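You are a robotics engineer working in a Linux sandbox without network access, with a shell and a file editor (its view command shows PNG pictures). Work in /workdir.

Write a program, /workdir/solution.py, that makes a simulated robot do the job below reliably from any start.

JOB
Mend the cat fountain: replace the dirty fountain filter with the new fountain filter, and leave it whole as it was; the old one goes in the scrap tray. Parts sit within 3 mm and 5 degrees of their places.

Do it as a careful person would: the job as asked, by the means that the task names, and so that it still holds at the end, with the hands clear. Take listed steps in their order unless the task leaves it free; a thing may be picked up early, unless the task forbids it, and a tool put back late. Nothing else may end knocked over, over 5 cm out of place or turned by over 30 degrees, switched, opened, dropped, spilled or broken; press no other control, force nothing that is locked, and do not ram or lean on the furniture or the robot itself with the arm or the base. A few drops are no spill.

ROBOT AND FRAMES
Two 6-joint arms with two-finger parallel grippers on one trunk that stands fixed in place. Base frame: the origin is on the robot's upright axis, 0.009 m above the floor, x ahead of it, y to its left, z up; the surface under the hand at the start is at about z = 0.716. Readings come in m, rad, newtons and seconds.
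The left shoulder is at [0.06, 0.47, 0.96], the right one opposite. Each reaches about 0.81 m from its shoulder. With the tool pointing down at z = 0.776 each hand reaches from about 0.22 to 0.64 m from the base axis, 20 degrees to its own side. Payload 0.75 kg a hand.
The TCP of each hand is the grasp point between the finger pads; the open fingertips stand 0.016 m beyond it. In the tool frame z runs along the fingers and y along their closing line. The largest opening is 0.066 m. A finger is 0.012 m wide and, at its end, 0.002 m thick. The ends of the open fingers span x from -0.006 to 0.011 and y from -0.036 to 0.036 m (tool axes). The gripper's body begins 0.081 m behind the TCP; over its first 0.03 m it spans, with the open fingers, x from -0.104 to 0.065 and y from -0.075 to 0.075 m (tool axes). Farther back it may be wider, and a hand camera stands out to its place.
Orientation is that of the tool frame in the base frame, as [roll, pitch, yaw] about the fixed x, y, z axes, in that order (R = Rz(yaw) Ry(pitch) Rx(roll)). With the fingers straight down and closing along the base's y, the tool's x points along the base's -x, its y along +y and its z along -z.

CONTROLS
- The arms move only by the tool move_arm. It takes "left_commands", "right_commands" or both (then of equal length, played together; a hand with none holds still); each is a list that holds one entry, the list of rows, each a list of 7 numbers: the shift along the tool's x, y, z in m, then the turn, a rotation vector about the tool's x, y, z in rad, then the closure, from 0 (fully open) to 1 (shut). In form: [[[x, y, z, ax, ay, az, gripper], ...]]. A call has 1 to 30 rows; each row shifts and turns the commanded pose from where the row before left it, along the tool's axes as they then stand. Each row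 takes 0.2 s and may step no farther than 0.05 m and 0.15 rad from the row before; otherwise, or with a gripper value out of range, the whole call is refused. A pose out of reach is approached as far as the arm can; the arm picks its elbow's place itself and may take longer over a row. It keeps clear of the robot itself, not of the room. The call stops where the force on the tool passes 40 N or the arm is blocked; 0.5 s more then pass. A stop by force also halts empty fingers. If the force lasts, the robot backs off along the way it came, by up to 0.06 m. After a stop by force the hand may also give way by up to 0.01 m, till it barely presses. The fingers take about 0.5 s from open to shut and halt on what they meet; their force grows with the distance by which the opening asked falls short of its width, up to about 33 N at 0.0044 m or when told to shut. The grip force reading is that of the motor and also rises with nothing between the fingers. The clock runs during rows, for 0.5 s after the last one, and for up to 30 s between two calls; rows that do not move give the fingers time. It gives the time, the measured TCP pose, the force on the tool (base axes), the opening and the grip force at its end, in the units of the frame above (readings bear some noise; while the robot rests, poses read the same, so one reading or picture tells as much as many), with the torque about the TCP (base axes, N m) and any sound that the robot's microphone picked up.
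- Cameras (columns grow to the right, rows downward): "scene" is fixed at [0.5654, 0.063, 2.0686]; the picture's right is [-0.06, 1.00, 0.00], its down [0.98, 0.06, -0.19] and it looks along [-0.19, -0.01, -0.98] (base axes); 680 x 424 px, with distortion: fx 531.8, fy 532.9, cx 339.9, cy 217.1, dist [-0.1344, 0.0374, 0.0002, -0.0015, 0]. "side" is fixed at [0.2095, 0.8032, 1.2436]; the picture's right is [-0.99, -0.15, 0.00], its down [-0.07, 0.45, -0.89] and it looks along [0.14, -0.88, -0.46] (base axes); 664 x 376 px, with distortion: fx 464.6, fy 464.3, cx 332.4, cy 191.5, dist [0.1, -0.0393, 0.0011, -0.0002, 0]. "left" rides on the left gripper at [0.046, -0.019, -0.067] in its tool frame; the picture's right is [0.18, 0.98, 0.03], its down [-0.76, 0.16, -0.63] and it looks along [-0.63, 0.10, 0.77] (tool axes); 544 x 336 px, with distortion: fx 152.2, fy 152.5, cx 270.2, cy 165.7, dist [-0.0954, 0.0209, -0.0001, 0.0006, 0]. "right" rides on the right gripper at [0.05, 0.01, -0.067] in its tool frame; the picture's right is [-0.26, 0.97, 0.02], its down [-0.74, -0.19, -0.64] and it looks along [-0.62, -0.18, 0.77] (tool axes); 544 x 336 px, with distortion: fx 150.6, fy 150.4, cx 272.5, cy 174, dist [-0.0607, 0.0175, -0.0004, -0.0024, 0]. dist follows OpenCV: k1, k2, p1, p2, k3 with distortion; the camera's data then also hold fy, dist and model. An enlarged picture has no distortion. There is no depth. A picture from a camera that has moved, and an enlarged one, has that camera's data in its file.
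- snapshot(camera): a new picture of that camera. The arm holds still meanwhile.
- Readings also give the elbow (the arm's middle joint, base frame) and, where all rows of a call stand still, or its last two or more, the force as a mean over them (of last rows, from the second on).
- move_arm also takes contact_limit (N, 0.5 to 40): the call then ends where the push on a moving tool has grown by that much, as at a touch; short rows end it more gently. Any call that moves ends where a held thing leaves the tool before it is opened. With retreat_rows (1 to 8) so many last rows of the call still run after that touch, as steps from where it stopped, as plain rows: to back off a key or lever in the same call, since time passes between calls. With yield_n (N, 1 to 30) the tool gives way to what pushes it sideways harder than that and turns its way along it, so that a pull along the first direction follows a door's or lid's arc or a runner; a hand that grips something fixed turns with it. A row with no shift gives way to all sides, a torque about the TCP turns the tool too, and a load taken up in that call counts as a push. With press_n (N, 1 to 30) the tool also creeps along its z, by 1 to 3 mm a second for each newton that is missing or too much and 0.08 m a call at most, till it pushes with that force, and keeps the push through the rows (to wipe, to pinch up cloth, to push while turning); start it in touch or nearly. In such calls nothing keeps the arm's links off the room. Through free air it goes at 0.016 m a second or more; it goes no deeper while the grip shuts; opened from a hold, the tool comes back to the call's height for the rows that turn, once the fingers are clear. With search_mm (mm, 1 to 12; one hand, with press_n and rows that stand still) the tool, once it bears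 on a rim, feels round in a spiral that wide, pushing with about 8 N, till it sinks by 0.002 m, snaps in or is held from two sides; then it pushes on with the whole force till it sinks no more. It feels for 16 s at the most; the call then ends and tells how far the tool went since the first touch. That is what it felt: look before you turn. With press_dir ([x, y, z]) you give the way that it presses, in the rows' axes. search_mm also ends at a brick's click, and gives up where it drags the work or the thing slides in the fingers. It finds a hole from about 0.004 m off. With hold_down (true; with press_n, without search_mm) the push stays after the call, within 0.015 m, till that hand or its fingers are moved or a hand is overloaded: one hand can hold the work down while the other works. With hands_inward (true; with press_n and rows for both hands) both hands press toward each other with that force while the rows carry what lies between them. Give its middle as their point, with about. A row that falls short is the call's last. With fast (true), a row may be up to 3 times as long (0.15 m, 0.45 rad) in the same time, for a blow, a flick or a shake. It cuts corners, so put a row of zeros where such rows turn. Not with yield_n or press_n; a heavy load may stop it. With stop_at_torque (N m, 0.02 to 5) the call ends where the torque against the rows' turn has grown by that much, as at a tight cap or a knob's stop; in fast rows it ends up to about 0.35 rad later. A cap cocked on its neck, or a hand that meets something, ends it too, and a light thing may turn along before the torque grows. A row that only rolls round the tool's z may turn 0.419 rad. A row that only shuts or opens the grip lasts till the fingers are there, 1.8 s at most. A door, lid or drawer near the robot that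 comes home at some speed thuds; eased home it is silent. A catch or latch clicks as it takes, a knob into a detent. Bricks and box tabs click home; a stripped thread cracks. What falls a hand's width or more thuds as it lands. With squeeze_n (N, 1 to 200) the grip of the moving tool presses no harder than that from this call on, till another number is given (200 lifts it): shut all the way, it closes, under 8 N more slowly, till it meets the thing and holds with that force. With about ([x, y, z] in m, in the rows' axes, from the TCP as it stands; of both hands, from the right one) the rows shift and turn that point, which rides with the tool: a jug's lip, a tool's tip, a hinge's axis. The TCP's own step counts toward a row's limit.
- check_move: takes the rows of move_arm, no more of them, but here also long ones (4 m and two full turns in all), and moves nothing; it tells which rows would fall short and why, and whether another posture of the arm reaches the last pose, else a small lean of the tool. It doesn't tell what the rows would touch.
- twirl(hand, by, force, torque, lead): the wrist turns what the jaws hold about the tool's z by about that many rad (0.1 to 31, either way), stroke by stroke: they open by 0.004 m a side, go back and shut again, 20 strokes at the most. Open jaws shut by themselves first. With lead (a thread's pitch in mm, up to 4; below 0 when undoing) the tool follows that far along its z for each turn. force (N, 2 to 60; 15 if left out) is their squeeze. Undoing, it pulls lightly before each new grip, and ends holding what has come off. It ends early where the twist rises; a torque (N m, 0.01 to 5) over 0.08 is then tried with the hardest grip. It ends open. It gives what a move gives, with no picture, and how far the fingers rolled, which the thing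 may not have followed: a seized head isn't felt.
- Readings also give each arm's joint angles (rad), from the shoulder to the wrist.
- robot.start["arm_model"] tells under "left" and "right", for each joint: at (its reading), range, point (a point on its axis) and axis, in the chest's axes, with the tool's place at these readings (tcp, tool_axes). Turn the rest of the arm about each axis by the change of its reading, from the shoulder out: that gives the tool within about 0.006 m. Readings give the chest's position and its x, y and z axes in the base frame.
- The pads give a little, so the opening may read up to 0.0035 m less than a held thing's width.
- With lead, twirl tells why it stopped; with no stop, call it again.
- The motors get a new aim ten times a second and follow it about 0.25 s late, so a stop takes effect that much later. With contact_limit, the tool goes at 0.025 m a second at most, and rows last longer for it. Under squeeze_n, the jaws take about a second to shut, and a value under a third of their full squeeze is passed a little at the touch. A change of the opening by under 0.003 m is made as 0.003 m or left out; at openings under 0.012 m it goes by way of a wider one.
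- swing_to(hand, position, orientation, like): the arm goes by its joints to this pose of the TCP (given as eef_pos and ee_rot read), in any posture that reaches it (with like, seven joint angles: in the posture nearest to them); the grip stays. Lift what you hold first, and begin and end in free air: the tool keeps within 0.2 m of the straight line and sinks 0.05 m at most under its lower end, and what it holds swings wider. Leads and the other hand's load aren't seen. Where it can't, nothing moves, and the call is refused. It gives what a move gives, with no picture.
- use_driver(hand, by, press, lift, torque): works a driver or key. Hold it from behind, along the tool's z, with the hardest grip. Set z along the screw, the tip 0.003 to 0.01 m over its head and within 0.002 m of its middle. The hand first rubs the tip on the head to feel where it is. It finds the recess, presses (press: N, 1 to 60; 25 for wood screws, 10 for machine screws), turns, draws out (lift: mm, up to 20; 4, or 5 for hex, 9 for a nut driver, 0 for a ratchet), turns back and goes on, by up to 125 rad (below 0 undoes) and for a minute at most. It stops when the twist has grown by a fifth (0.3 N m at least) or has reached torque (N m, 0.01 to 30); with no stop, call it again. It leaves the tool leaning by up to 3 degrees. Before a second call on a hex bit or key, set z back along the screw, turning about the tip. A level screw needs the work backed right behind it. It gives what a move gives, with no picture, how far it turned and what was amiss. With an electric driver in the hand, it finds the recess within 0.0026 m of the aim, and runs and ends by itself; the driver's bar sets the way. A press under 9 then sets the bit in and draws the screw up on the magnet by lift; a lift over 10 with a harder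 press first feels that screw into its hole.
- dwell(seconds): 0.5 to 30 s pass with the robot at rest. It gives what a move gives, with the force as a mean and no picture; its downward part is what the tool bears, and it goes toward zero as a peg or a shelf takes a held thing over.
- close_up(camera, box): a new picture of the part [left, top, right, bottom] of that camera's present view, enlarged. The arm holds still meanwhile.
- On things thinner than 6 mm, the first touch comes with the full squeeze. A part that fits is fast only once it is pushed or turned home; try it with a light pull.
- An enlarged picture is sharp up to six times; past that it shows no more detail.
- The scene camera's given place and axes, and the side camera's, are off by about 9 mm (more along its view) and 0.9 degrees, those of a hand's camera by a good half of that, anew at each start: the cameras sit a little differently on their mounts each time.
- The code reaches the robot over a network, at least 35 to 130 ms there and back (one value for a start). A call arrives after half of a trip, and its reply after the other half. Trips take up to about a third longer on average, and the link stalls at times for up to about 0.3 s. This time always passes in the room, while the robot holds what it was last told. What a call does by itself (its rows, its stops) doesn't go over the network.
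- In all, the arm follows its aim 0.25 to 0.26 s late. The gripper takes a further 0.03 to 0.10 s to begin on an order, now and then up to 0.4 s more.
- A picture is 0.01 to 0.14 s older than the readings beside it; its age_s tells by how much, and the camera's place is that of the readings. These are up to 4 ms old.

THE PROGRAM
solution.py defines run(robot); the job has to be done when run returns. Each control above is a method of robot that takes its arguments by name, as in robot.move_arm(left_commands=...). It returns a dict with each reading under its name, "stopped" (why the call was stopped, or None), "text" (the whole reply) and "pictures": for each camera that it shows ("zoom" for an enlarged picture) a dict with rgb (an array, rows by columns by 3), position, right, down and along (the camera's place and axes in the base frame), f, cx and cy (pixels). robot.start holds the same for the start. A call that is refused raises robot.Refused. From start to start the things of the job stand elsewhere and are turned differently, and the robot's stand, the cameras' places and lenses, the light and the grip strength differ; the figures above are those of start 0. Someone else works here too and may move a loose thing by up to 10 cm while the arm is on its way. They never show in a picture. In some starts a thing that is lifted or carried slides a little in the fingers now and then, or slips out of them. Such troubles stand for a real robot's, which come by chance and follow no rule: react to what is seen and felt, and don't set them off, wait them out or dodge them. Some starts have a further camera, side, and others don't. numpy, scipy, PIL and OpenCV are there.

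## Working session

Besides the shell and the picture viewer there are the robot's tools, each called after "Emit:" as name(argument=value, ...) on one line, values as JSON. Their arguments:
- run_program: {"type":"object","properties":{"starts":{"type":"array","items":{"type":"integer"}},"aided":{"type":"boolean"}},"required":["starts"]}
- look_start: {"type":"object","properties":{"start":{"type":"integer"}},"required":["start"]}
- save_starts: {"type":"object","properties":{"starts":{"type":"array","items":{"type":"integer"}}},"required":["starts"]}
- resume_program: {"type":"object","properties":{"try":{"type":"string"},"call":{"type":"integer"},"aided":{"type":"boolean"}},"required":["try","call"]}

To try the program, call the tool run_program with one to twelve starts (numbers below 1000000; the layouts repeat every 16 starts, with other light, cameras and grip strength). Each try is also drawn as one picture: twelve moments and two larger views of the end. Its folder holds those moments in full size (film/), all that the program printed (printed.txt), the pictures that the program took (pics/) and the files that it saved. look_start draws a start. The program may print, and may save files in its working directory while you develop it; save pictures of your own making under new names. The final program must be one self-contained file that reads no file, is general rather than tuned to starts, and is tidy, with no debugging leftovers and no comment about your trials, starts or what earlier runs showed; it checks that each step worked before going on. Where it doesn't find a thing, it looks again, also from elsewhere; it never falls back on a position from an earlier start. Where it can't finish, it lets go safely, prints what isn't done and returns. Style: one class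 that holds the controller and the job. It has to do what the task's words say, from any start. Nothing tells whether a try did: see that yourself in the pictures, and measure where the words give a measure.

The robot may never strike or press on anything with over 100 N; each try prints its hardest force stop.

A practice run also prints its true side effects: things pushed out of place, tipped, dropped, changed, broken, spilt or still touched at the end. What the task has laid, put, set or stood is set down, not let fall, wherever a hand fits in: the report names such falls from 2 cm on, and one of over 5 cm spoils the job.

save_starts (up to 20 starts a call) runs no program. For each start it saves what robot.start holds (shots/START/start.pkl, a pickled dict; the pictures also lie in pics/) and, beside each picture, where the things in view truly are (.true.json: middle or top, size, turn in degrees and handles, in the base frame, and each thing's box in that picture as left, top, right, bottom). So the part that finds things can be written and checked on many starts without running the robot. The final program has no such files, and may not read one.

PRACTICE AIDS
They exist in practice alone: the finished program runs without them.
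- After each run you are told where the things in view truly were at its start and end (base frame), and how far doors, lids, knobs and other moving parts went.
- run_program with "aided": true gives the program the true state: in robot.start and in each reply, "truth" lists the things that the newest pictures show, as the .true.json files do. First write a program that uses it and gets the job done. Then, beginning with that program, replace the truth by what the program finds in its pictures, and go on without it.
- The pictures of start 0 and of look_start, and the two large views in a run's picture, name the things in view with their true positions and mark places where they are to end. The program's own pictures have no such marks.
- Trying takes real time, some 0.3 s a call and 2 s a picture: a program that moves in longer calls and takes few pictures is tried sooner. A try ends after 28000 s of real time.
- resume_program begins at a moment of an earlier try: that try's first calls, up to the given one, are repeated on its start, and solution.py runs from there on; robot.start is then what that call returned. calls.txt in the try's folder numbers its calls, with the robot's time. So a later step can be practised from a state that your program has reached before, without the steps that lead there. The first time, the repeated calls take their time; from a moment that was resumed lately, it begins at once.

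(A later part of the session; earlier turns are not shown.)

```bash
cd /workdir && cat src/20_motion.py
```

```text
    """Controller of both arms and the job that they do."""

    def __init__(self, robot):
        self.robot = robot
        self.readings = dict(robot.start)
        self.sounds = ""
        self.scene_shift = np.zeros(3)
        self.arms = {name: self.make_arm(name) for name in HANDS}
        self.make_things()

    # ------------------------------------------------------------------ kinematics

    def make_arm(self, name):
        start = self.robot.start
        model = start["arm_model"][name]
        shoulder, elbow, wrist = np.array(model["point"])[[1, 3, 5]]
        links = np.diff([shoulder, elbow, wrist, model["tcp"]], axis=0)
        arm = Record(name=name, shoulder=shoulder + start["chest position"], links=np.linalg.norm(links, axis=1),
                     mirror=np.array([1, -np.sign(shoulder[1]), 1]), limits=np.array(model["range"])[JOINTS],
                     crank=model["at"][3] - np.arccos(unit(links[0]) @ unit(links[1])),
                     skew=np.eye(3),         # turns the tool as read into the tool as seen
                     trim=np.zeros((3, 6)),  # learnt lag of each joint, by its way of moving
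                     closure=0.0, load=None)
        self.guess_aim(arm)
        position, rotation = self.read_pose(arm)
        camera = start["pictures"][name]
        arm.eye = rotation.T @ (np.array(camera["position"]) - position)
        arm.eye_axes = np.array([camera[key] for key in ("right", "down", "along")]) @ rotation
        return arm

    def other(self, arm):
        return self.arms["left" if arm.name == "right" else "right"]

    def read_pose(self, arm):
        return (np.array(self.readings[arm.name + "_eef_pos"]),
                Rotation.from_euler("xyz", self.readings[arm.name + "_ee_rot"]).as_matrix())

    def tool_pose(self, arm):
        position, rotation = self.read_pose(arm)
        return position, arm.skew @ rotation

    def joints(self, arm):
        return self.inverse(arm, *self.read_pose(arm))

    def opening(self, arm):
        return self.readings[arm.name + "_gripper_width"]

    def force(self, arm):
        return np.array(self.readings[arm.name + "_contact_force"])

    @staticmethod
    def forward(arm, joints):
        """Tool position and rotation for one or many sets of joint angles."""
        waist, shoulder, elbow = joints[..., :3].T
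        upper, fore = (Rotation.from_euler("ZY", np.stack([waist, shoulder + bend], -1)) for bend in (arm.crank, elbow))
        hand = fore * Rotation.from_euler("ZYZ", joints[..., 3:])
        position = sum(link.apply(length * UP) for link, length in zip((upper, fore, hand), arm.links))
        return arm.shoulder + position * arm.mirror, hand.as_matrix() * np.outer(arm.mirror, arm.mirror)

    @staticmethod
    def inverse(arm, position, rotation):
        """Joint angles for one or many poses; out of reach, those of the outstretched arm."""
        upper, fore, hand = arm.links
        x, y, z = ((position - hand * rotation[..., 2] - arm.shoulder) * arm.mirror).T
        bend = np.arccos(np.clip((x * x + y * y + z * z - upper ** 2 - fore ** 2) / (2 * upper * fore), -1, 1))
        slope = np.arctan2(np.hypot(x, y), z) - np.arctan2(fore * np.sin(bend), upper + fore * np.cos(bend))
        waist = np.arctan2(y, x)
        wrist = (Rotation.from_euler("ZY", np.stack([waist, slope + bend], -1)).inv()
                 * Rotation.from_matrix(rotation * np.outer(arm.mirror, arm.mirror)))
        return np.stack([waist, slope - arm.crank, bend + arm.crank, *wrist.as_euler("ZYZ").T], -1)

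    # ------------------------------------------------------------------ motion

    def guess_aim(self, arm):
        """At the start and after a stop, the command is what holds the arm where it is."""
        sag = SAG[0] + SAG[1] * apart(self.read_pose(arm)[0], arm.shoulder)
        arm.aim, arm.aim_known = self.forward(arm, self.joints(arm) - sag), False

    def send(self, arm, poses):
        """Command the tool through poses; True if nothing stopped it."""
        rows, trail = [], [arm.aim]
        for position, rotation in poses:
            start, axes = trail[-1]
            shift, twist = position - start, turn_vector(axes.T @ rotation)
            pieces = int(max(np.linalg.norm(shift) / 0.048, np.linalg.norm(twist) / 0.145)) + 1
            for k in range(1, pieces + 1):
                rows.append([float(v) for v in (*(trail[-1][1].T @ shift / pieces), *(twist / pieces), arm.closure)])
                trail.append((start + shift * k / pieces, axes @ turn(twist * k / pieces)))
        for first in range(0, len(rows), 30):
            self.readings.update(self.robot.move_arm(**{arm.name + "_commands": [rows[first:first + 30]]}))
            self.sounds += "".join(line for line in self.readings["text"].splitlines() if line.startswith("heard"))
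            if self.readings["stopped"]:
                for either in self.arms.values():
                    self.guess_aim(either)
                if arm.load and self.opening(arm) < arm.load.width - 0.01:
                    raise Trouble(f"the {arm.load.name} slipped out of the fingers")
                return False
        arm.aim = trail[-1]
        return True

    def follow(self, arm, path, push=None):
        """Lead the joints along a path, each by its sag and its friction.

        In free air (push is None) the remaining lag is learnt.  Otherwise the soft
        joints are wound up so far that the tool ends up exerting the force push."""
        ways = (np.sign(np.gradient(path, axis=0)) * (np.ptp(path, axis=0) > 0.0008)).astype(int)
        lever = apart(self.forward(arm, path)[0], arm.shoulder)[:, None]
        lead = np.zeros(6)
        if push is not None:
            slopes = (self.forward(arm, path[-1] + 1e-5 * np.eye(6))[0] - self.forward(arm, path[-1])[0]) / 1e-5
            lead = slopes @ push / STIFFNESS
            ways = np.where(np.abs(lead) > 0.003, np.sign(lead), ways).astype(int)
        lag = SAG[0] + SAG[1] * lever - ways * (FRICTION[0] + FRICTION[1] * lever) + arm.trim[ways, np.arange(6)]
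        commands = path - lag + lead
        if lead.any():
            commands = np.linspace(self.inverse(arm, *arm.aim), commands[-1], len(path) + 3)[1:]
        if not self.send(arm, zip(*self.forward(arm, commands))):
            return False
        if push is None and arm.aim_known:
            miss = np.clip(self.joints(arm) - path[-1], -0.006, 0.006)
            arm.trim[ways[-1], np.arange(6)] += 0.5 * np.abs(ways[-1]) * miss
            arm.trim = np.clip(arm.trim, -0.012, 0.012)
        return True

    def move(self, arm, position, rotation=None, speed=0.12, push=None):
        """Go directly to a pose; long level ways curve round the shoulder."""
        start, axes = self.read_pose(arm)
        goal = axes if rotation is None else arm.skew.T @ rotation
        swing = (bearing(position - arm.shoulder) - bearing(start - arm.shoulder)) * UP
        shift = turn(-swing) @ (position - arm.shoulder) - (start - arm.shoulder)
        twist = turn_vector(axes.T @ turn(-swing) @ goal)
        shares = easing(max(np.linalg.norm(position - start) / (0.2 * speed), np.linalg.norm(twist) / 0.09))
        swings, twists = (Rotation.from_rotvec(shares * vector).as_matrix() for vector in (swing, twist))
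        places = arm.shoulder + np.einsum("nij,nj->ni", swings, start - arm.shoulder + shares * shift)
        path = np.unwrap(self.inverse(arm, places, swings @ axes @ twists), axis=0)
        if self.strain(arm, path[1:]).max() == np.inf:
            raise Trouble(f"the {arm.name} hand cannot reach {np.round(position, 2)}")
        return self.follow(arm, path, push)

    @staticmethod
    def strain(arm, joints):
        """Cost of postures near joint limits, the outstretched arm or the straight wrist."""
        margin = np.minimum(joints - arm.limits[:, 0], arm.limits[:, 1] - joints).min(-1)
        margins = np.stack([margin, 0.5 * (joints[..., 2] - arm.crank), 0.6 * joints[..., 4]], -1)
        return np.where(margins.min(-1) > 0.02, np.sum((0.15 / np.maximum(margins, 0.02)) ** 3, -1), np.inf)

    def set_jaws(self, arm, opening):
        arm.closure = float(np.clip(1 - opening / FULL_OPENING, 0, 1))
        return self.send(arm, [arm.aim] * 2)

    def travel(self, arm, position, rotation):
        """Take the empty hand up, and in an arc over everything to a pose at cruising height or more."""
        start = self.read_pose(arm)[0]
        if start[2] < self.table + CRUISE - 0.01:
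            self.move(arm, np.r_[start[:2], self.table + CRUISE])
        first = self.joints(arm)
        change = self.inverse(arm, position, rotation) - first
        shares = easing(np.abs(change / [0.08, 0.08, 0.1, 0.14, 0.14, 0.14]).max())
        path = first + shares * change
        path[:, 1] -= min(0.25, 0.2 * np.abs(change).max()) * np.sin(np.pi * shares[:, 0])
        if not self.follow(arm, path):
            raise Trouble(f"the {arm.name} arm met something on its way")

    def park(self, arm):
        """Take a hand out of the way, to where its camera overlooks its side of the table."""
        position, rotation = arm.shoulder + [0.21, -0.05, 0.12] * arm.mirror, attitude(np.pi + 1.2 * arm.mirror[1], 0)
        if np.linalg.norm(self.read_pose(arm)[0] - position) > 0.03:
            self.travel(arm, position, rotation)
        if not arm.aim_known:
            self.readings.update(self.robot.swing_to(
                hand=arm.name, position=position.tolist(), like=self.readings[arm.name + "_joint angles"],
                orientation=Rotation.from_matrix(rotation).as_euler("xyz").tolist()))
            arm.aim, arm.aim_known = (position, rotation), True
```

```bash
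cd /workdir && cat src/30_vision.py
```

```text
    # ------------------------------------------------------------------ cameras

    @staticmethod
    def project(view, points):
        """Pixels of points; those that the lens cannot see get pixels far outside."""
        local = (np.asarray(points) - view.place) @ view.axes.T
        depth = np.maximum(local[..., 2], 1e-4)
        x, y = local[..., 0] / depth, local[..., 1] / depth
        r2 = np.minimum(x * x + y * y, 50.0)
        k1, k2, p1, p2, _ = view.dist
        scale = 1 + r2 * (k1 + k2 * r2)
        u = view.cx + view.f * (x * scale + 2 * p1 * x * y + p2 * (r2 + 2 * x * x))
        v = view.cy + view.fy * (y * scale + 2 * p2 * x * y + p1 * (r2 + 2 * y * y))
        sound = (r2 < 8) & (1 + r2 * (3 * k1 + 5 * k2 * r2) > 0.1)
        return np.where(sound[..., None], np.stack([u, v], -1), -1e4)

    @staticmethod
    def in_frame(view, pixels, margin=2):
        size = np.array(view.rgb.shape[1::-1])
        return np.all((pixels >= margin) & (pixels <= size - 1 - margin), axis=-1)

    @staticmethod
    def sample(image, pixels):
        """Colours at an array of pixels."""
        grid = pixels.reshape(len(pixels), -1, 2).astype(np.float32)
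        values = cv2.remap(image, grid, None, cv2.INTER_LINEAR, borderMode=cv2.BORDER_REPLICATE)
        return values.reshape(pixels.shape[:-1] + image.shape[2:])

    def make_view(self, camera, picture):
        """A picture with the best known pose of its camera, and what stands in its way."""
        view = Record(camera=camera, rgb=picture["rgb"].astype(np.float32),
                      f=picture["f"], fy=picture.get("fy", picture["f"]),
                      cx=picture["cx"], cy=picture["cy"], dist=picture.get("dist", np.zeros(5)),
                      place=np.array(picture["position"], float), fingers=[], screens=[],
                      axes=np.array([picture[key] for key in ("right", "down", "along")], float))
        if camera in HANDS:
            arm = self.arms[camera]
            position, rotation = self.tool_pose(arm)
            view.place, view.axes = position + rotation @ arm.eye, arm.eye_axes @ rotation.T
            for side in (1, -1):
                ends = self.finger_edges(arm, side) - arm.eye
                view.fingers.append(side * unit(np.cross(ends[:, 0], ends[:, 1])) @ rotation.T)
        else:
            view.place += self.scene_shift
        return view

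    def look(self, camera, points=None):
        """A new view: the whole picture, or an enlargement that holds the given points."""
        if points is not None:
            whole = self.make_view(camera, self.robot.start["pictures"][camera])
            pixels = self.project(whole, points)
            pixels = pixels[self.in_frame(whole, pixels, -60)]
            if len(pixels):
                size = np.array(whole.rgb.shape[1::-1])
                half = np.clip(np.ptp(pixels, axis=0) * 0.53 + 4, size / 12, size / 2)
                middle = np.clip((pixels.min(0) + pixels.max(0)) / 2, half, size - half)
                box = [int(value) for value in (*(middle - half), *(middle + half))]
                return self.make_view(camera, self.robot.close_up(camera=camera, box=box)["pictures"]["zoom"])
        return self.make_view(camera, self.robot.snapshot(camera=camera)["pictures"][camera])

    def finger_edges(self, arm, side):
        closed_by = (FULL_OPENING - self.opening(arm)) / 2
        return (FINGER_EDGES - [0, closed_by, 0]) * [1, side, 1]

    def in_sight(self, view, points, screens=()):
        """Which points are in the picture and hidden by neither fingers nor parts."""
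        seen = self.in_frame(view, self.project(view, points))
        rays = unit(points - view.place)
        for planes in view.fingers:
            seen &= np.any(rays @ planes.T > 0.015, axis=-1)
        for form, (origin, rotation) in [*view.screens, *screens]:
            local, eye = (points - origin) @ rotation, (view.place - origin) @ rotation
            for inner, outer, height in form.discs:
                share = (height - local[..., 2]) / (eye[2] - local[..., 2])
                radius = apart(local + share[..., None] * (eye - local), (0, 0))
                behind = (local[..., 2] < height - 0.003) & (share > 0) & (share < 1)
                seen &= ~(behind & (radius > inner - 0.0004) & (radius < outer + 0.0015))
        return seen

    def calibrate_eye(self, arm):
        """Correct the place of a hand's camera by where it sees its own fingertips."""
        position, rotation = self.tool_pose(arm)
        edges = np.vstack([self.finger_edges(arm, 1), self.finger_edges(arm, -1)[:, ::-1]])
        view = self.look(arm.name, position + (edges.reshape(-1, 3) * 1.3) @ rotation.T)
        view.place, view.axes, view.fingers = arm.eye, arm.eye_axes, []
        rows = []
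        for a, b in edges:
            count = int(1200 * min(np.linalg.norm(b - a), 0.025))
            outward = unit(np.cross(a - arm.eye, b - arm.eye))
            rows += [[*(a + (b - a) * share), *outward, DARK] for share in np.linspace(0.08, 0.92, count)]
        tips = shape([rows], [])
        shifts = np.mgrid[-14:14.1:1, -14:14.1:1, -18:18.1:3].reshape(3, -1).T @ view.axes * 1e-3
        points = tips.points[::2] + shifts[:, None]
        light = np.log(cv2.GaussianBlur(view.rgb.max(2), (0, 0), 1.5) + 10)
        outside, inside = (self.sample(light, self.project(view, points + step * tips.normals[::2]))
                           for step in (0.001, -0.001))
        shift = shifts[np.clip(outside - inside, -0.1, 0.25).mean(1).argmax()]
        fit = self.fit(view, tips, (shift, np.eye(3)), [0.002] * 3 + [0.006] * 3, reach=0.0015)
        if fit.support < 0.6:
            return False
        shift, twist = fit.pose
        arm.eye, arm.eye_axes = twist.T @ (arm.eye - shift), arm.eye_axes @ twist
        return True

    # ------------------------------------------------------------------ finding outlines

    def edge_profiles(self, view, form, pose, reach):
        """Edge strength across every visible outline point, within reach of it.

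        Returns the strengths, their offsets in pixels, and how many pixels each
        point moves across its edge for a shift and a turn of the part."""
        origin, rotation = pose
        points = origin + form.points @ rotation.T
        seen = self.in_sight(view, points, [(form, pose)])
        if seen.sum() < 12:
            return None
        points, normals, looks = points[seen], form.normals[seen] @ rotation.T, form.looks[seen]
        pixels = self.project(view, points)
        level = np.abs(form.normals[seen, 2:]) < 1e-9
        tangents = np.cross(np.where(level, rotation[:, 2], unit(view.place - points)), normals)
        along = unit(self.project(view, points + 1e-5 * tangents) - pixels)
        across = along[:, ::-1] * [1, -1]
        across *= np.sign(np.sum(across * (self.project(view, points + 1e-5 * normals) - pixels), 1))[:, None]
        moves = [*np.eye(3), *(np.cross(axis, points - points.mean(0)) for axis in np.eye(3))]
        slopes = np.column_stack([np.sum((self.project(view, points + 1e-5 * move) - pixels) * across, 1) / 1e-5
                                  for move in moves])
        scale = np.median(np.linalg.norm(slopes[:, :3], axis=1))
        span = max(3.0, reach * scale)
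        step = max(0.25, span / 30)
        offsets = np.arange(-np.ceil(span / step), np.ceil(span / step) + 1) * step
        blur = max(0.7, 0.8 * step)
        grid = (pixels[:, None, None] + offsets[:, None, None] * across[:, None, None]
                + np.array([-1.5, 0, 1.5])[:, None] * along[:, None, None])
        colours = self.sample(cv2.GaussianBlur(view.rgb, (0, 0), blur), grid).mean(2)
        change = ndimage.gaussian_filter1d(colours, 0.5 * blur / step, axis=1, order=1, mode="nearest") * blur / step
        strength = np.sqrt(np.mean(change ** 2, axis=2))
        tinted, ridge = looks > RIDGE, looks == RIDGE
        strength[tinted] = np.maximum(-np.sum(change * TINTS[looks, None], axis=2), 0)[tinted]
        strength[ridge] = 1.5 * ndimage.gaussian_filter1d(strength[ridge], max(1.3, 0.0006 * scale, 1.6 * blur) / step,
                                                          axis=1, mode="nearest")
        return Record(strength=strength, offsets=offsets, step=step, slopes=slopes, scale=scale,
                      pivot=points.mean(0), seen=seen, pixels=pixels, across=across)

    @staticmethod
    def best_change(profiles, spread):
        """Cross-entropy search for the change of pose that lays most points on edges."""
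        random = np.random.default_rng(0)
        worth = profiles.strength / (profiles.strength + 3.0)
        mean, covariance = np.zeros(6), np.diag(spread ** 2)
        for blur in (3.0, 2.5, 2.0, 1.5, 1.2, 1.0, 0.8, 0.6):
            table = ndimage.gaussian_filter1d(worth, blur, axis=1, mode="nearest")
            table[:, [0, -1]] = np.median(table, axis=1)[:, None]
            tries = random.multivariate_normal(mean, covariance, 900, method="cholesky")
            cells = np.rint((tries @ profiles.slopes.T - profiles.offsets[0]) / profiles.step).astype(int)
            scores = table[np.arange(len(table)), np.clip(cells, 0, table.shape[1] - 1)].mean(1)
            best = tries[np.argsort(0.002 * np.sum((tries / spread) ** 2, 1) - scores)[:40]]
            mean, covariance = best.mean(0), 1.5 * np.cov(best.T) + np.diag((0.02 * spread) ** 2)
        return best[:5].mean(0)

    def fit(self, view, form, pose, spread, reach):
        """Refine a pose, known to within spread (shifts and turns), on a picture's edges."""
        spread = np.array(spread, float)
        result = Record(pose=pose, support=0.0, share=0.0)
        total = np.zeros(6)
        for stage, stage_reach in enumerate((reach, max(0.4 * reach, 0.001), 0.0012, 0.0008)):
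            profiles = self.edge_profiles(view, form, pose, stage_reach)
            if profiles is None:
                return Record(pose=pose, support=0.0, share=0.0)
            if stage < 2:
                change = self.best_change(profiles, spread * ([1] * 6, [0.3] * 3 + [0.6] * 3)[stage])
            else:
                strength, slopes = profiles.strength, profiles.slopes
                peak = np.argmax(strength * (1 - 0.4 * (profiles.offsets / profiles.offsets[0]) ** 2), 1)
                height = strength[np.arange(len(peak)), peak]
                clear = (peak > 0) & (peak < strength.shape[1] - 1) & (height > 1.0 + 1.3 * strength.min(1))
                tolerance = max(0.6, 0.0003 * profiles.scale)
                change = np.zeros(6)
                for _ in range(8):
                    misses = profiles.offsets[peak] - slopes @ change
                    weights = clear * height / (height + 4.0) / (1 + (misses / tolerance) ** 2) ** 2 / tolerance ** 2
                    information = slopes.T @ (slopes * weights[:, None]) + np.diag(spread ** -2.0)
                    change += np.linalg.solve(information, slopes.T @ (weights * misses) - (total + change) / spread ** 2)
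                result.support = np.mean(clear & (np.abs(misses) < 1.3 * tolerance))
                result.share = profiles.seen.mean()
                result.doubt = np.sqrt(np.diag(np.linalg.inv(information)))
                result.dbg = (profiles, peak, clear, misses, tolerance)  # DEV
            total += change
            twist = turn(change[3:])
            pose = result.pose = (profiles.pivot + change[:3] + twist @ (pose[0] - profiles.pivot), twist @ pose[1])
        return result

    def search(self, view, form, centre, radius, rises=(0.0,), count=4):
        """The likeliest upright poses of a shape near centre, by matching edge directions."""
        cell = 0.002
        margin = int(apart(form.points, (0, 0)).max() / cell) + 2
        steps = np.arange(-int(radius / cell) - margin, int(radius / cell) + margin + 1) * cell
        plane = np.stack([*np.meshgrid(steps, steps), np.zeros((len(steps),) * 2)], -1) + centre
        blur = max(0.3, 0.35 * cell * view.f / np.linalg.norm(centre - view.place))
        image = cv2.GaussianBlur(view.rgb, (0, 0), blur)
        heights = np.round(form.points[:, 2] / 0.004) * 0.004
        yaws = np.arange(0, form.period - 0.01, np.pi / 20) if form.period else [0.0]
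        scores = np.zeros((len(rises), len(yaws), len(steps), len(steps)), np.float32)
        for i, rise in enumerate(rises):
            for height in np.unique(heights):
                points = plane + (rise + height) * UP
                flat = self.sample(image, self.project(view, points))
                dy, dx = np.gradient(flat, axis=(0, 1))
                xx, yy, xy = (cv2.GaussianBlur(term.mean(2), (0, 0), 0.7) for term in (dx * dx, dy * dy, dx * dy))
                gain = (self.in_sight(view, points) / (xx + yy + 12.0)).astype(np.float32)
                for j, yaw in enumerate(yaws):
                    spots = np.rint(form.points[heights == height] @ turn(yaw * UP).T / cell).astype(int) + margin
                    nx, ny, _ = turn(yaw * UP) @ form.normals[heights == height].T
                    for field, values in ((xx - yy, nx * nx - ny * ny), (2 * xy, 2 * nx * ny)):
                        kernel = np.zeros((2 * margin + 1,) * 2, np.float32)
                        np.add.at(kernel, (spots[:, 1], spots[:, 0]), values / len(heights))
                        scores[i, j] += cv2.filter2D(field * gain, -1, kernel, borderType=cv2.BORDER_CONSTANT)
        scores[:, :, apart(plane, centre) > radius] = -1
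        poses = []
        for _ in range(count):
            i, j, row, column = np.unravel_index(scores.argmax(), scores.shape)
            if scores[i, j, row, column] < 0.05:
                break
            poses.append((plane[row, column] + rises[i] * UP, turn(yaws[j] * UP)))
            scores[:, :, apart(plane, plane[row, column]) < 0.008] = -1
        return poses
```

```bash
cd /workdir && cat src/40_plan.py
```

```text
    # ------------------------------------------------------------------ the things and the room

    def make_things(self):
        """The things of the job.  A part is gripped at the height grip, by the point pad of the tool."""
        def part(name, form, radius, height, seat, grip, pad, width, on_pipe=True):
            return Record(name=name, form=form, radius=radius, height=height, seat=seat, grip=grip,
                          pad=np.array(pad), width=width, on_pipe=on_pipe, pose=None)

        self.spout = part("flower spout", SPOUT, 0.0275, 0.032, 0.096, 0.025, (0.003, 0, 0.003), 0.053)
        self.cover = part("cover", COVER, 0.088, 0.026, 0.069, 0.019, (0.0045, 0, 0.010), 0.040)
        self.dirty = part("dirty filter", FILTER, 0.043, 0.027, 0.040, 0.021, (0.0045, 0, 0.010), 0.030)
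        self.fresh = part("new filter", FILTER, 0.043, 0.027, 0.040, 0.021, (0.0045, 0, 0.010), 0.030, False)
        self.parts = [self.spout, self.cover, self.dirty, self.fresh]
        self.basin = Record(name="fountain", radius=0.088, height=0.079, on_pipe=False, pose=None)
        self.tray = Record(name="scrap tray", form=TRAY, radius=0.085, height=0.030, on_pipe=False, pose=None)
        self.table = 0.725
        self.bare = np.zeros(CELLS.shape[:2], bool)     # cells known to be table with no clutter on it
        self.clutter = np.zeros(CELLS.shape[:2])        # height of what else stands there

    def form_of(self, thing):
        if thing is not self.basin:
            return thing.form
        if self.cover.on_pipe:
            return WHOLE if self.spout.on_pipe else COVERED
        return FILLED if self.dirty.on_pipe or self.fresh.on_pipe else EMPTY

    def pose_of(self, thing):
        return self.seat_of(thing) if thing.on_pipe else thing.pose

    def seat_of(self, part):
        return self.basin.pose[0] + part.seat * UP, self.basin.pose[1]

    def standing(self, but=None):
        """The things whose place is known and that no hand holds."""
        gone = [but] + [arm.load for arm in self.arms.values()]
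        return [thing for thing in (self.basin, self.tray, *self.parts)
                if all(thing is not other for other in gone) and self.pose_of(thing) is not None]

    def map_table(self, views):
        """Tell bare table from clutter: it is smooth, of one colour and joins the fountain."""
        cells = CELLS + self.table * UP
        screens = [(Record(discs=[(0, thing.radius, z) for z in np.linspace(0.004, thing.height, 6)]), self.pose_of(thing))
                   for thing in self.standing()]
        bare, known = np.zeros_like(self.bare), np.zeros_like(self.bare)
        seed = apart(cells, self.basin.pose[0]) < self.basin.radius + 0.07
        for view in views:
            covered = self.in_sight(view, cells) & (cells[..., 0] > PLATFORM_FRONT)
            if view.camera in HANDS:
                covered &= apart(cells, view.place) < 0.45
            seen = covered & self.in_sight(view, cells, screens)
            if seen.sum() < 100:
                continue
            blur = max(0.8, 0.5 * CELL * view.f / (view.place[2] - self.table))
            colours = np.log(self.sample(cv2.GaussianBlur(view.rgb, (0, 0), blur), self.project(view, cells)) + 20)
            detail = np.abs(colours - cv2.GaussianBlur(colours, (0, 0), 1.5)).max(2)
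            smooth = seen & (detail < 0.014 + 3 * np.percentile(detail[seen], 20))
            labels, count = ndimage.label(ndimage.binary_erosion(smooth, iterations=3))
            patches = sorted((labels == label for label in np.unique(labels[seed | bare]) if label), key=np.sum)
            for patch in patches:
                tint = np.median(colours[patch], axis=0) - np.median(colours[patches[-1]], axis=0)
                if np.ptp(tint) < 0.05 and abs(tint.mean()) < 0.5:
                    bare |= ndimage.binary_dilation(patch, iterations=1 if view.camera in HANDS else 4) & ~known
            known |= ndimage.binary_erosion(covered, iterations=2)
        for thing in self.standing():
            if thing is not self.tray:
                bare |= apart(cells, self.pose_of(thing)[0]) < thing.radius + 0.01
        top = np.zeros(bare.shape, np.uint8)
        outline = cv2.convexHull(cv2.findNonZero(bare.astype(np.uint8)))
        cv2.fillConvexPoly(top, cv2.convexHull(np.vstack([outline, outline + np.int32([0, 0.2 / CELL])])), 1)
        other = (top > 0) & known & ~bare
        for thing in self.standing():
            other &= apart(cells, self.pose_of(thing)[0]) > thing.radius + 0.03
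        self.bare, self.clutter = bare, other * np.minimum(0.02 + 2.5 * CELL * ndimage.distance_transform_edt(other), 0.2)

    def relief(self, but=None):
        """Height of everything that a hand could run into."""
        heights = np.where(CELLS[..., 0] < PLATFORM_FRONT, PLATFORM_TOP, self.table + self.clutter)
        for thing in self.standing(but):
            origin = self.pose_of(thing)[0]
            distance = apart(CELLS, origin)
            solid = distance < thing.radius
            if thing is self.basin:
                heights[distance < 0.007] = origin[2] + PIPE_TOP
                solid &= (distance > thing.radius - 0.008) | self.cover.on_pipe
            heights = np.maximum(heights, solid * (origin[2] + thing.height))
        return heights

    @staticmethod
    def clearance(relief, points, margin):
        """Least height of each set of points over the relief, widened by margin."""
        size = 2 * int(margin / CELL) + 1
        widened = cv2.dilate(relief, cv2.getStructuringElement(cv2.MORPH_ELLIPSE, (size, size)))
        index = np.clip(np.rint((points - CELLS[0, 0])[..., :2] / CELL).astype(int), 0, np.array(relief.shape) - 1)
        return (points[..., 2] - widened[index[..., 0], index[..., 1]]).min(-1)

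    # ------------------------------------------------------------------ planning

    def rate(self, arm, positions, rotations, relief):
        """Cost of working at poses and of coming down to them."""
        above = positions + np.maximum(self.table + CRUISE - positions[:, 2:], 0.03) * UP
        cost = sum(self.strain(arm, self.inverse(arm, places, rotations)) for places in (positions, above))
        points = placed(HAND[HAND[:, 2] < 0], (positions, rotations))
        body = HAND[HAND[:, 2] < 0, 2] < -0.05
        for chosen, margin, weight in ((points, 0.005, 1000), (points[:, body], 0.015, 400), (points[:, body], 0.035, 30)):
            cost += weight * np.clip(0.7 * margin - self.clearance(relief, chosen, margin), 0, 0.03)
        return cost

    def stances(self, arm, part, pose, relief):
        """Every way for a hand to hold a part at a pose, by lean and by side of approach."""
        origin, axis = pose[0], pose[1][:, 2]
        leans, azimuths = (grid.ravel() for grid in np.meshgrid(LEANS, bearing(origin - arm.shoulder) + SIDES, indexing="ij"))
        rotations = turn_onto(UP, axis) @ attitude(azimuths, leans)
        positions = origin + part.grip * axis - rotations @ part.pad
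        cost = self.rate(arm, positions, rotations, relief) + 8 * (leans - 0.42) ** 2 + 4 * apart(origin, arm.shoulder)
        return Record(cost=cost.reshape(len(LEANS), -1), azimuths=azimuths[:len(SIDES)])

    def parking_spots(self, part, arm):
        """Some roomy places on the table, each with its cost."""
        room = CELL * ndimage.distance_transform_edt(self.bare)
        for thing in self.standing(part):
            room = np.minimum(room, apart(CELLS, self.pose_of(thing)[0]) - thing.radius - 0.01)
        slack = room - part.radius
        cost = (100 * np.maximum(0.05 - slack, 0) + 4 * apart(CELLS, self.basin.pose[0])
                + 40 * np.maximum(np.abs(apart(CELLS, arm.shoulder) - 0.42) - 0.12, 0))
        cost[slack < 0.005] = np.inf
        spots = []
        while len(spots) < 6 and cost.min() < 20:
            spot = CELLS.reshape(-1, 3)[cost.argmin()]
            spots.append(((spot + self.table * UP, np.eye(3)), cost.min()))
            cost[apart(CELLS, spot) < 0.05] = np.inf
        return spots

    def plan(self, part, target):
        """The hand and the grip with which a part best gets to a target (None: onto the table)."""
        source, relief = self.pose_of(part), self.relief(part)
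        change = np.abs(SIDES - SIDES[:, None])
        best = Record(cost=60.0)
        for arm in self.arms.values():
            here = self.stances(arm, part, source, relief)
            if part is self.spout and part.on_pipe:
                facing = bearing(self.other(arm).shoulder - source[0])
                here.cost += 10 * np.maximum(np.abs(wrap(here.azimuths - facing)) - 0.6, 0) ** 2
            for goal, cost in self.parking_spots(part, arm) if target is None else [(self.goal_of(part, target), 0)]:
                there = self.stances(arm, part, goal, relief)
                costs = cost + here.cost[:, :, None] + there.cost[:, None] + np.where(change < 2, 0.3 * change, np.inf)
                if target is self.basin:
                    costs += np.abs(wrap(there.azimuths - here.azimuths[:, None] + yaw_of(source[1]) - yaw_of(goal[1]))) * (part is not self.fresh)
                i, j, k = np.unravel_index(costs.argmin(), costs.shape)
                if costs[i, j, k] < best.cost:
                    best = Record(cost=costs[i, j, k], arm=arm, lean=LEANS[i], azimuth=here.azimuths[j],
                                  end_azimuth=there.azimuths[k], goal=goal)
        if not hasattr(best, "arm"):
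            raise Trouble(f"no hand has a clear way with the {part.name}")
        return best

    def goal_of(self, part, target):
        return self.seat_of(part) if target is self.basin else (target.pose[0] + 0.004 * UP, target.pose[1])

    def plan_hold(self, arm, other_hand):
        """Where the fingers press on the cover, from its middle, and how, clear of the other hand."""
        centre = self.basin.pose[0] + self.basin.height * UP
        leans, azimuths = (grid.ravel() for grid in np.meshgrid(np.radians([35, 40, 45, 50, 55, 60]), bearing(centre - arm.shoulder) + SIDES))
        rotations = attitude(azimuths, leans)
        offsets = -0.045 * heading(azimuths) - rotations @ [0, 0, 0.016]
        hands = placed(HAND[HAND[:, 2] < -0.05], (centre + offsets, rotations))
        gaps = np.linalg.norm(hands[:, :, None] - other_hand, axis=-1).min((1, 2))
        cost = self.rate(arm, centre + offsets + 0.004 * UP, rotations, self.relief(self.cover))
        cost += 300 * np.maximum(0.06 - gaps, 0) + 3 * leans
        if cost.min() == np.inf:
            raise Trouble(f"the {arm.name} hand cannot hold the fountain down")
        self.dbg = (cost.min(), gaps[cost.argmin()], np.degrees([leans[cost.argmin()], azimuths[cost.argmin()]]))  # DEV
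        return offsets[cost.argmin()], rotations[cost.argmin()]
```

```bash
cd /workdir && cat src/50_job.py; cat dev.py e9.py lg.sh
```

```text
    # ------------------------------------------------------------------ finding the things

    def spot(self, view, thing, centre, radius):
        """Where a thing stands in a view, checked on an enlargement; None if nowhere."""
        form = self.form_of(thing)
        for pose in self.search(view, form, centre, radius, count=2):
            near = self.look(view.camera, pose[0] + form.points * [1.6, 1.6, 1])
            for pose in self.search(near, form, pose[0], 0.02, count=1):
                fit = self.fit(near, form, pose, [0.002] * 3 + [0.02, 0.02, 0.1], 0.006)
                if fit.support > 0.5:
                    return fit.pose[0], turn(yaw_of(fit.pose[1]) * UP)
        return None

    def survey(self):
        for arm in self.arms.values():
            self.park(arm)
        views = [self.look(camera) for camera in ("scene", *HANDS)]
        for thing in (self.basin, self.fresh, self.tray):
            thing.pose = self.spot(views[0], thing, np.array([0.42, 0, self.table]), 0.55)
        self.map_table(views)
        plan, origin = self.plan(self.spout, None), self.basin.pose[0]
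        self.hover(plan.arm, *self.grip_pose(self.spout, self.seat_of(self.spout), plan.azimuth, plan.lean))
        self.observe(plan.arm, self.basin, 0.06)
        self.scene_shift = self.basin.pose[0] - origin
        self.table = self.basin.pose[0][2]
        views[0].place += self.scene_shift
        for thing in (self.fresh, self.tray):
            thing.pose = thing.pose[0] + self.scene_shift, thing.pose[1]
        self.map_table(views)

    def observe(self, arm, thing, radius=0.0, tilt=0.04):
        """Measure a thing, and what the hand holds, with the hand's camera."""
        thing = self.basin if thing.on_pipe else thing
        form = self.form_of(thing)
        points = placed(form.points, thing.pose)
        view = self.look_past_load(arm, [points + (radius + 0.008) * heading(angle) for angle in np.arange(4) * np.pi / 2])
        guesses = self.search(view, form, thing.pose[0], radius, (-0.008, 0, 0.008), 2) if radius else [thing.pose]
        fits = [self.fit(view, form, guess, [0.003, 0.003, 0.004, tilt, tilt, 0.1], 0.008) for guess in guesses]
        fit = max(fits, key=lambda fit: fit.support, default=None)
        if fit is None or fit.support < 0.55:
            raise Trouble(f"the {thing.name} is not where it was")
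        level = turn_onto(fit.pose[1][:, 2], UP)
        position = self.tool_pose(arm)[0]
        arm.skew = level @ arm.skew
        yaw = yaw_of(thing.pose[1])
        if form.period:
            yaw += wrap(yaw_of(fit.pose[1]) - yaw, form.period)
        thing.pose = position + level @ (fit.pose[0] - position), turn(yaw * UP)

    def load_pose(self, arm):
        position, rotation = self.tool_pose(arm)
        return position + rotation @ arm.hold[0], rotation @ arm.hold[1]

    def note_hold(self, arm, pose):
        position, rotation = self.tool_pose(arm)
        arm.hold = rotation.T @ (pose[0] - position), rotation.T @ pose[1]

    def look_past_load(self, arm, clouds=()):
        """A view that holds the clouds of points and the load, whose seat in the fingers it measures."""
        if not arm.load:
            return self.look(arm.name, np.vstack(clouds))
        view = self.look(arm.name, np.vstack([*clouds, placed(arm.load.form.points * [1.15, 1.15, 1], self.load_pose(arm))]))
        self.track_load(arm, view)
        return view

    def track_load(self, arm, view):
        fit = self.fit(view, arm.load.form, self.load_pose(arm), [0.002] * 3 + [0.05, 0.05, 0.05 if arm.load.form.period else 0.001], 0.006)
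        if fit.support > 0.5:
            self.note_hold(arm, fit.pose)
        view.screens.append((arm.load.form, self.load_pose(arm)))

    def observe_tip(self, arm):
        """Correct the fountain's place by the tip of its pipe, seen through the bore of the load."""
        self.look_past_load(arm)
        form, pose = arm.load.form, self.load_pose(arm)
        view = self.look(arm.name, placed(form.points[apart(form.points, (0, 0)) < 0.022], pose))
        view.screens.append((form, pose))
        guesses = [self.basin.pose[0] + 0.002 * heading(angle) for angle in np.arange(4) * np.pi / 2]
        fits = [self.fit(view, TIP, (guess, np.eye(3)), [0.0015, 0.0015, 0.0003] + [0.001] * 3, 0.003) for guess in guesses]
        fit = max(fits, key=lambda fit: fit.support * fit.share)
        if fit.support > 0.6 and fit.share > 0.4:
            self.basin.pose = fit.pose[0], self.basin.pose[1]

    # ------------------------------------------------------------------ handling parts

    @staticmethod
    def grip_pose(part, pose, azimuth, lean):
        origin, axis = pose[0], pose[1][:, 2]
        rotation = turn_onto(UP, axis) @ attitude(azimuth, lean)
        return origin + part.grip * axis - rotation @ part.pad, rotation

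    def hover(self, arm, position, rotation):
        self.travel(arm, np.r_[position[:2], self.table + CRUISE], rotation)

    def steer(self, arm, goal, look, tolerance, speed=0.05):
        """Move to goal() and look(), again and again until the hand is there."""
        for _ in range(4):
            self.move(arm, *goal(), speed)
            look()
            miss = self.tool_pose(arm)[0] - goal()[0]
            if np.linalg.norm(miss * [1, 1, 0.7]) < tolerance:
                return
        if np.linalg.norm(miss) > 0.005:
            raise Trouble(f"the {arm.name} hand does not get to its place")

    def sink(self, arm, depth, step=0.004):
        """Lower the hand in steps until it meets something; how far it got, or None if it met nothing."""
        position, rotation = self.tool_pose(arm)
        for down in np.arange(1, round(depth / step) + 1) * step:
            self.move(arm, position - down * UP, rotation, 0.03, push=np.zeros(3))
            sunk = position[2] - self.tool_pose(arm)[0][2]
            if down - sunk > 0.004:
                return sunk
        return None

    def hold_down(self, arm, other_pose):
        offset, rotation = self.plan_hold(arm, placed(HAND, other_pose))
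        self.set_jaws(arm, 0.05)
        self.hover(arm, self.basin.pose[0] + 1.8 * offset, rotation)
        self.observe(arm, self.basin, 0.025)
        for height in (0.03, 0.008):
            self.move(arm, self.basin.pose[0] + offset + (self.basin.height + height) * UP, rotation, 0.06)
            self.observe(arm, self.basin)
        if self.sink(arm, 0.024, 0.006) is None:
            raise Trouble("the fingers do not meet the cover")
        self.move(arm, self.tool_pose(arm)[0], rotation, 0.03, push=-15 * UP)

    def take(self, part, plan):
        arm, helper = plan.arm, self.other(plan.arm)
        tight = part is self.spout and part.on_pipe

        def goal(height=0.0):
            position, rotation = self.grip_pose(part, self.pose_of(part), plan.azimuth, plan.lean)
            return position + height * UP, rotation

        self.hover(arm, *goal())
        self.observe(arm, part, 0.03)
        if tight:
            seen = self.basin.pose
            self.hold_down(helper, goal())
            self.basin.pose = seen
        self.steer(arm, lambda: goal(0.03), lambda: self.observe(arm, part, 0.015), 0.008, 0.08)
        self.steer(arm, goal, lambda: self.observe(arm, part), 0.0018)
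        self.set_jaws(arm, 0)
        if abs(self.opening(arm) - part.width) > 0.004:
            raise Trouble(f"the fingers missed the {part.name}")
        self.note_hold(arm, self.pose_of(part))
        arm.hold[0][1] = 0
        arm.load, part.on_pipe = part, False
        if tight:
            position, rotation = self.tool_pose(arm)
            for force in (4, 7, 10, 13, 16, 20, 24, 28):
                self.move(arm, position, rotation, push=force * UP)
                if self.tool_pose(arm)[0][2] > position[2] + 0.005 or "pop" in self.sounds:
                    break
            self.move(arm, position + 0.03 * UP, rotation, 0.05)
            position, rotation = self.tool_pose(helper)
            self.move(helper, position, rotation, push=-3 * UP)
            self.move(helper, position + 0.03 * UP - 0.05 * rotation[:, 2], rotation, 0.06)
            self.park(helper)

    def tool_for(self, arm, origin, azimuth):
        """The tool pose at which the load stands upright at origin."""
        rotation = self.tool_pose(arm)[1]
        rotation = turn_onto(rotation @ arm.hold[1][:, 2], UP) @ rotation
        rotation = turn((azimuth - bearing(np.cross(UP, rotation[:, 1]))) * UP) @ rotation
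        return origin - rotation @ arm.hold[0], rotation

    def carry(self, arm, plan):
        height = self.table + PIPE_TOP + 0.02
        self.move(arm, self.tool_pose(arm)[0] + (height - self.load_pose(arm)[0][2]) * UP, None, 0.05)
        self.look_past_load(arm)
        self.move(arm, *self.tool_for(arm, np.r_[plan.goal[0][:2], height], plan.end_azimuth))
        self.look_past_load(arm)

    def release(self, arm):
        self.move(arm, self.tool_pose(arm)[0] - 0.001 * UP, None, push=np.zeros(3))
        origin, rotation = self.load_pose(arm)
        arm.load.pose, arm.load = (origin, turn(yaw_of(rotation) * UP)), None
        self.set_jaws(arm, FULL_OPENING)
        self.move(arm, self.tool_pose(arm)[0] + 0.04 * UP, None, 0.05)

    def set_down(self, arm, plan):
        part = arm.load
        self.move(arm, *self.tool_for(arm, plan.goal[0] + 0.035 * UP, plan.end_azimuth), 0.08)
        self.look_past_load(arm)
        self.move(arm, *self.tool_for(arm, plan.goal[0] + 0.012 * UP, plan.end_azimuth), 0.04)
        self.sink(arm, 0.032)
        self.release(arm)
        self.observe(arm, part, 0.01)

    def thread(self, arm, plan):
        part = arm.load

        def goal(height):
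            return self.tool_for(arm, self.basin.pose[0] + height * UP, plan.end_azimuth)

        def look():
            if part is self.cover:
                self.observe_tip(arm)
            else:
                self.observe(arm, self.basin, tilt=0.03 if part is self.spout else 0.005)

        mouth = 0.006 if part is self.cover else 0.0
        self.steer(arm, lambda: goal(PIPE_TOP - mouth + 0.005), look, 0.0007 if part is self.spout else 0.0015)
        self.spy(self.basin.pose[0] + 0.105 * UP, 0.04)  # DEV
        if part is not self.spout:
            self.steer(arm, lambda: goal(PIPE_TOP - mouth - 0.006), lambda: self.observe_tip(arm), 0.0007, 0.03)
            self.spy(self.basin.pose[0] + 0.105 * UP, 0.04)  # DEV
        if self.sink(arm, 0.016) is None:
            height = self.load_pose(arm)[0][2] - self.seat_of(part)[0][2]
            if height > 0.01:
                self.move(arm, self.tool_pose(arm)[0] - (height - 0.006) * UP, None, 0.03, push=np.zeros(3))
            self.sink(arm, 0.02)
        self.say('HEIGHT', (self.load_pose(arm)[0] - self.seat_of(part)[0]) * 1e3)  # DEV
        if part is self.spout:
            position, rotation = self.tool_pose(arm)
            self.sounds = ""
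            for force in (5, 10, 15, 20, 25):
                self.move(arm, position, rotation, push=-force * UP)
                if self.sounds:
                    break
            self.move(arm, self.tool_pose(arm)[0], rotation, push=-2 * UP)
        self.release(arm)
        part.on_pipe = True
        self.observe(arm, self.basin, 0.01)

    def transfer(self, part, target):
        plan = self.plan(part, target)
        arm = plan.arm
        self.park(self.other(arm))
        self.set_jaws(arm, FULL_OPENING)
        if target:
            self.hover(arm, *self.grip_pose(part, plan.goal, plan.end_azimuth, plan.lean))
            self.observe(arm, target, 0.03)
            plan.goal, skew = self.goal_of(part, target), arm.skew
        self.take(part, plan)
        if target:
            arm.skew = skew
        self.carry(arm, plan)
        (self.thread if target is self.basin else self.set_down)(arm, plan)

    def mend(self):
        for arm in self.arms.values():
            self.calibrate_eye(arm)
        self.survey()
        for part, target in ((self.spout, None), (self.cover, None), (self.dirty, self.tray),
                             (self.fresh, self.basin), (self.cover, self.basin), (self.spout, self.basin)):
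            self.transfer(part, target)
        for arm in self.arms.values():
            self.park(arm)

# ---------------------------------------------------------------- development only
import pickle
np.set_printoptions(precision=1,suppress=True,linewidth=200)
class Dev(FountainMender):
    def __init__(s,robot):
        s.views=[]; s.raw=[]; s.T={}; s.lines=[]; s.tag=''
        FountainMender.__init__(s,robot); s.truth(robot.start)
    def truth(s,o):
        if o.get('truth'): s.T.update({k['name']:k for k in o['truth']})
    def say(s,*a): s.lines.append('%.1f '%s.readings['time']+' '.join(str(x) for x in a))
    def make_view(s,camera,picture):
        v=FountainMender.make_view(s,camera,picture)
        if picture is not s.robot.start['pictures'].get(camera):
            v.n=len(s.views); v.tag=s.tag; v.fits=[]; s.views.append(v); v.time=s.readings['time']
            if camera in HANDS: v.tool=s.tool_pose(s.arms[camera])
        return v
    def fit(s,view,form,pose,spread,reach):
        r=FountainMender.fit(s,view,form,pose,spread,reach)
        name=[k for k,v in globals().items() if v is form]
        if hasattr(view,'fits'): view.fits.append(Record(name=name[0] if name else '?',form=form,pose=pose,spread=spread,reach=reach,r=r))
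        return r
    def move(s,arm,position,rotation=None,*a,**k):
        p0,R0=s.tool_pose(arm)
        r=FountainMender.move(s,arm,position,rotation,*a,**k); p,R=s.tool_pose(arm)
        s.say('  mv',arm.name[0],'by',(position-p0)*1e3,'err',(p-position)*1e3,'%.1f'%np.degrees(np.linalg.norm(turn_vector(R@(R0 if rotation is None else rotation).T))),'F',s.force(arm),'w %.1f'%(s.opening(arm)*1e3),k.get('push',''),s.readings['stopped'] or '',s.heard())
        return r
    def set_jaws(s,arm,o,*a,**k):
        p0=s.tool_pose(arm)[0]; r=FountainMender.set_jaws(s,arm,o,*a,**k)
        s.say('  jaws',arm.name[0],'w %.1f'%(s.opening(arm)*1e3),s.readings[arm.name+'_grasp_force'],'moved',(s.tool_pose(arm)[0]-p0)*1e3,'F',s.force(arm),s.readings['stopped'] or '',s.heard()); return r
    def heard(s): return ' '.join(l for l in s.readings['text'].split('\n') if not l.startswith(('right','chest','left','time')))
    def send(s,arm,poses):
        r=FountainMender.send(s,arm,poses); s.raw.append((arm.name,s.inverse(arm,*arm.aim),s.joints(arm),{k:v for k,v in s.readings.items() if k not in('pictures','truth','arm_model')})); return r
    def travel(s,arm,p,R):
        FountainMender.travel(s,arm,p,R); s.say('  travel',arm.name[0],'err',(s.read_pose(arm)[0]-p)*1e3,'q',s.joints(arm),s.heard())
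    def observe(s,arm,thing,*a,**k):
        t=s.basin if thing.on_pipe else thing; p=t.pose[0]
        try: return FountainMender.observe(s,arm,thing,*a,**k)
        finally: v=s.views[-1]; s.say('see',v.n,*['%s %.2f/%.2f'%(f.name,f.r.support,f.r.share) for f in v.fits],'d',(t.pose[0]-p)*1e3,'skew',np.degrees(turn_vector(arm.skew))[:2])
    def observe_tip(s,arm):
        p=s.basin.pose[0]; r=FountainMender.observe_tip(s,arm); v=s.views[-1]
        v.fits=sorted(v.fits,key=lambda f:f.r.support*f.r.share)[-1:]; s.say('tip',v.n,*['%.2f/%.2f'%(f.r.support,f.r.share) for f in v.fits],'d',(s.basin.pose[0]-p)*1e3); return r
    def track_load(s,arm,view,*a):
        h=arm.hold; r=FountainMender.track_load(s,arm,view,*a); g=arm.hold[0]+arm.hold[1][:,2]*arm.load.grip
        s.say('load',view.n,'%.2f/%.2f'%(view.fits[-1].r.support,view.fits[-1].r.share),'grip-pad',(g-arm.load.pad)*1e3,'turn',np.degrees(np.cross(h[1][:,2],arm.hold[1][:,2]))); return r
    def plan(s,part,target,*a):
        p=FountainMender.plan(s,part,target,*a); s.tag=part.name
        s.say('PLAN',part.name,p.arm.name,'cost %.1f'%p.cost,np.degrees([p.lean,wrap(p.azimuth),wrap(p.end_azimuth)]),p.goal[0]*1e3); return p
    def spy(s,P,r=0.06):
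        cam='side' if 'side' in s.robot.start['pictures'] else 'scene'
        w=FountainMender.make_view(s,cam,s.robot.start['pictures'][cam]); u=s.project(w,P); h=r*w.f/np.linalg.norm(P-w.place); H,W=w.rgb.shape[:2]
        u=np.clip(u,[h,h],[W-h,H-h])
        o=s.robot.close_up(camera=cam,box=[int(u[0]-h),int(u[1]-h),int(u[0]+h),int(u[1]+h)]); s.truth(o); v=s.make_view(cam,o['pictures']['zoom']); v.tag='spy '+s.tag; return v
    def tr(s,n):
        t=[v for k,v in s.T.items() if n in k][0]; return np.r_[t['centre'][:2],t['foot_top_z'][0]],t
    def save(s):
        open('log.txt','w').write('\n'.join(s.lines)+'\n')
        for v in s.views: v.rgb=v.rgb.astype(np.uint8)
        pickle.dump(s.views,open('views.pkl','wb')); pickle.dump((s.raw,s.arms),open('raw.pkl','wb'))
def run(robot):
    s=Dev(robot)
    try: main(s)
    except RuntimeError as e: s.say('TROUBLE',e); print(e)
    finally: s.save()
def main(s):
    s.mend(); s.spy(s.basin.pose[0]+.08*UP,.1)
#!/bin/sh
# lg.sh run from to
sed 's/  */ /g; s/\[ /[/g' runs/$1/log.txt | awk -v a=${2:-0} -v b=${3:-99999} '$1>=a && $1<=b' | cut -c1-${4:-170}
```

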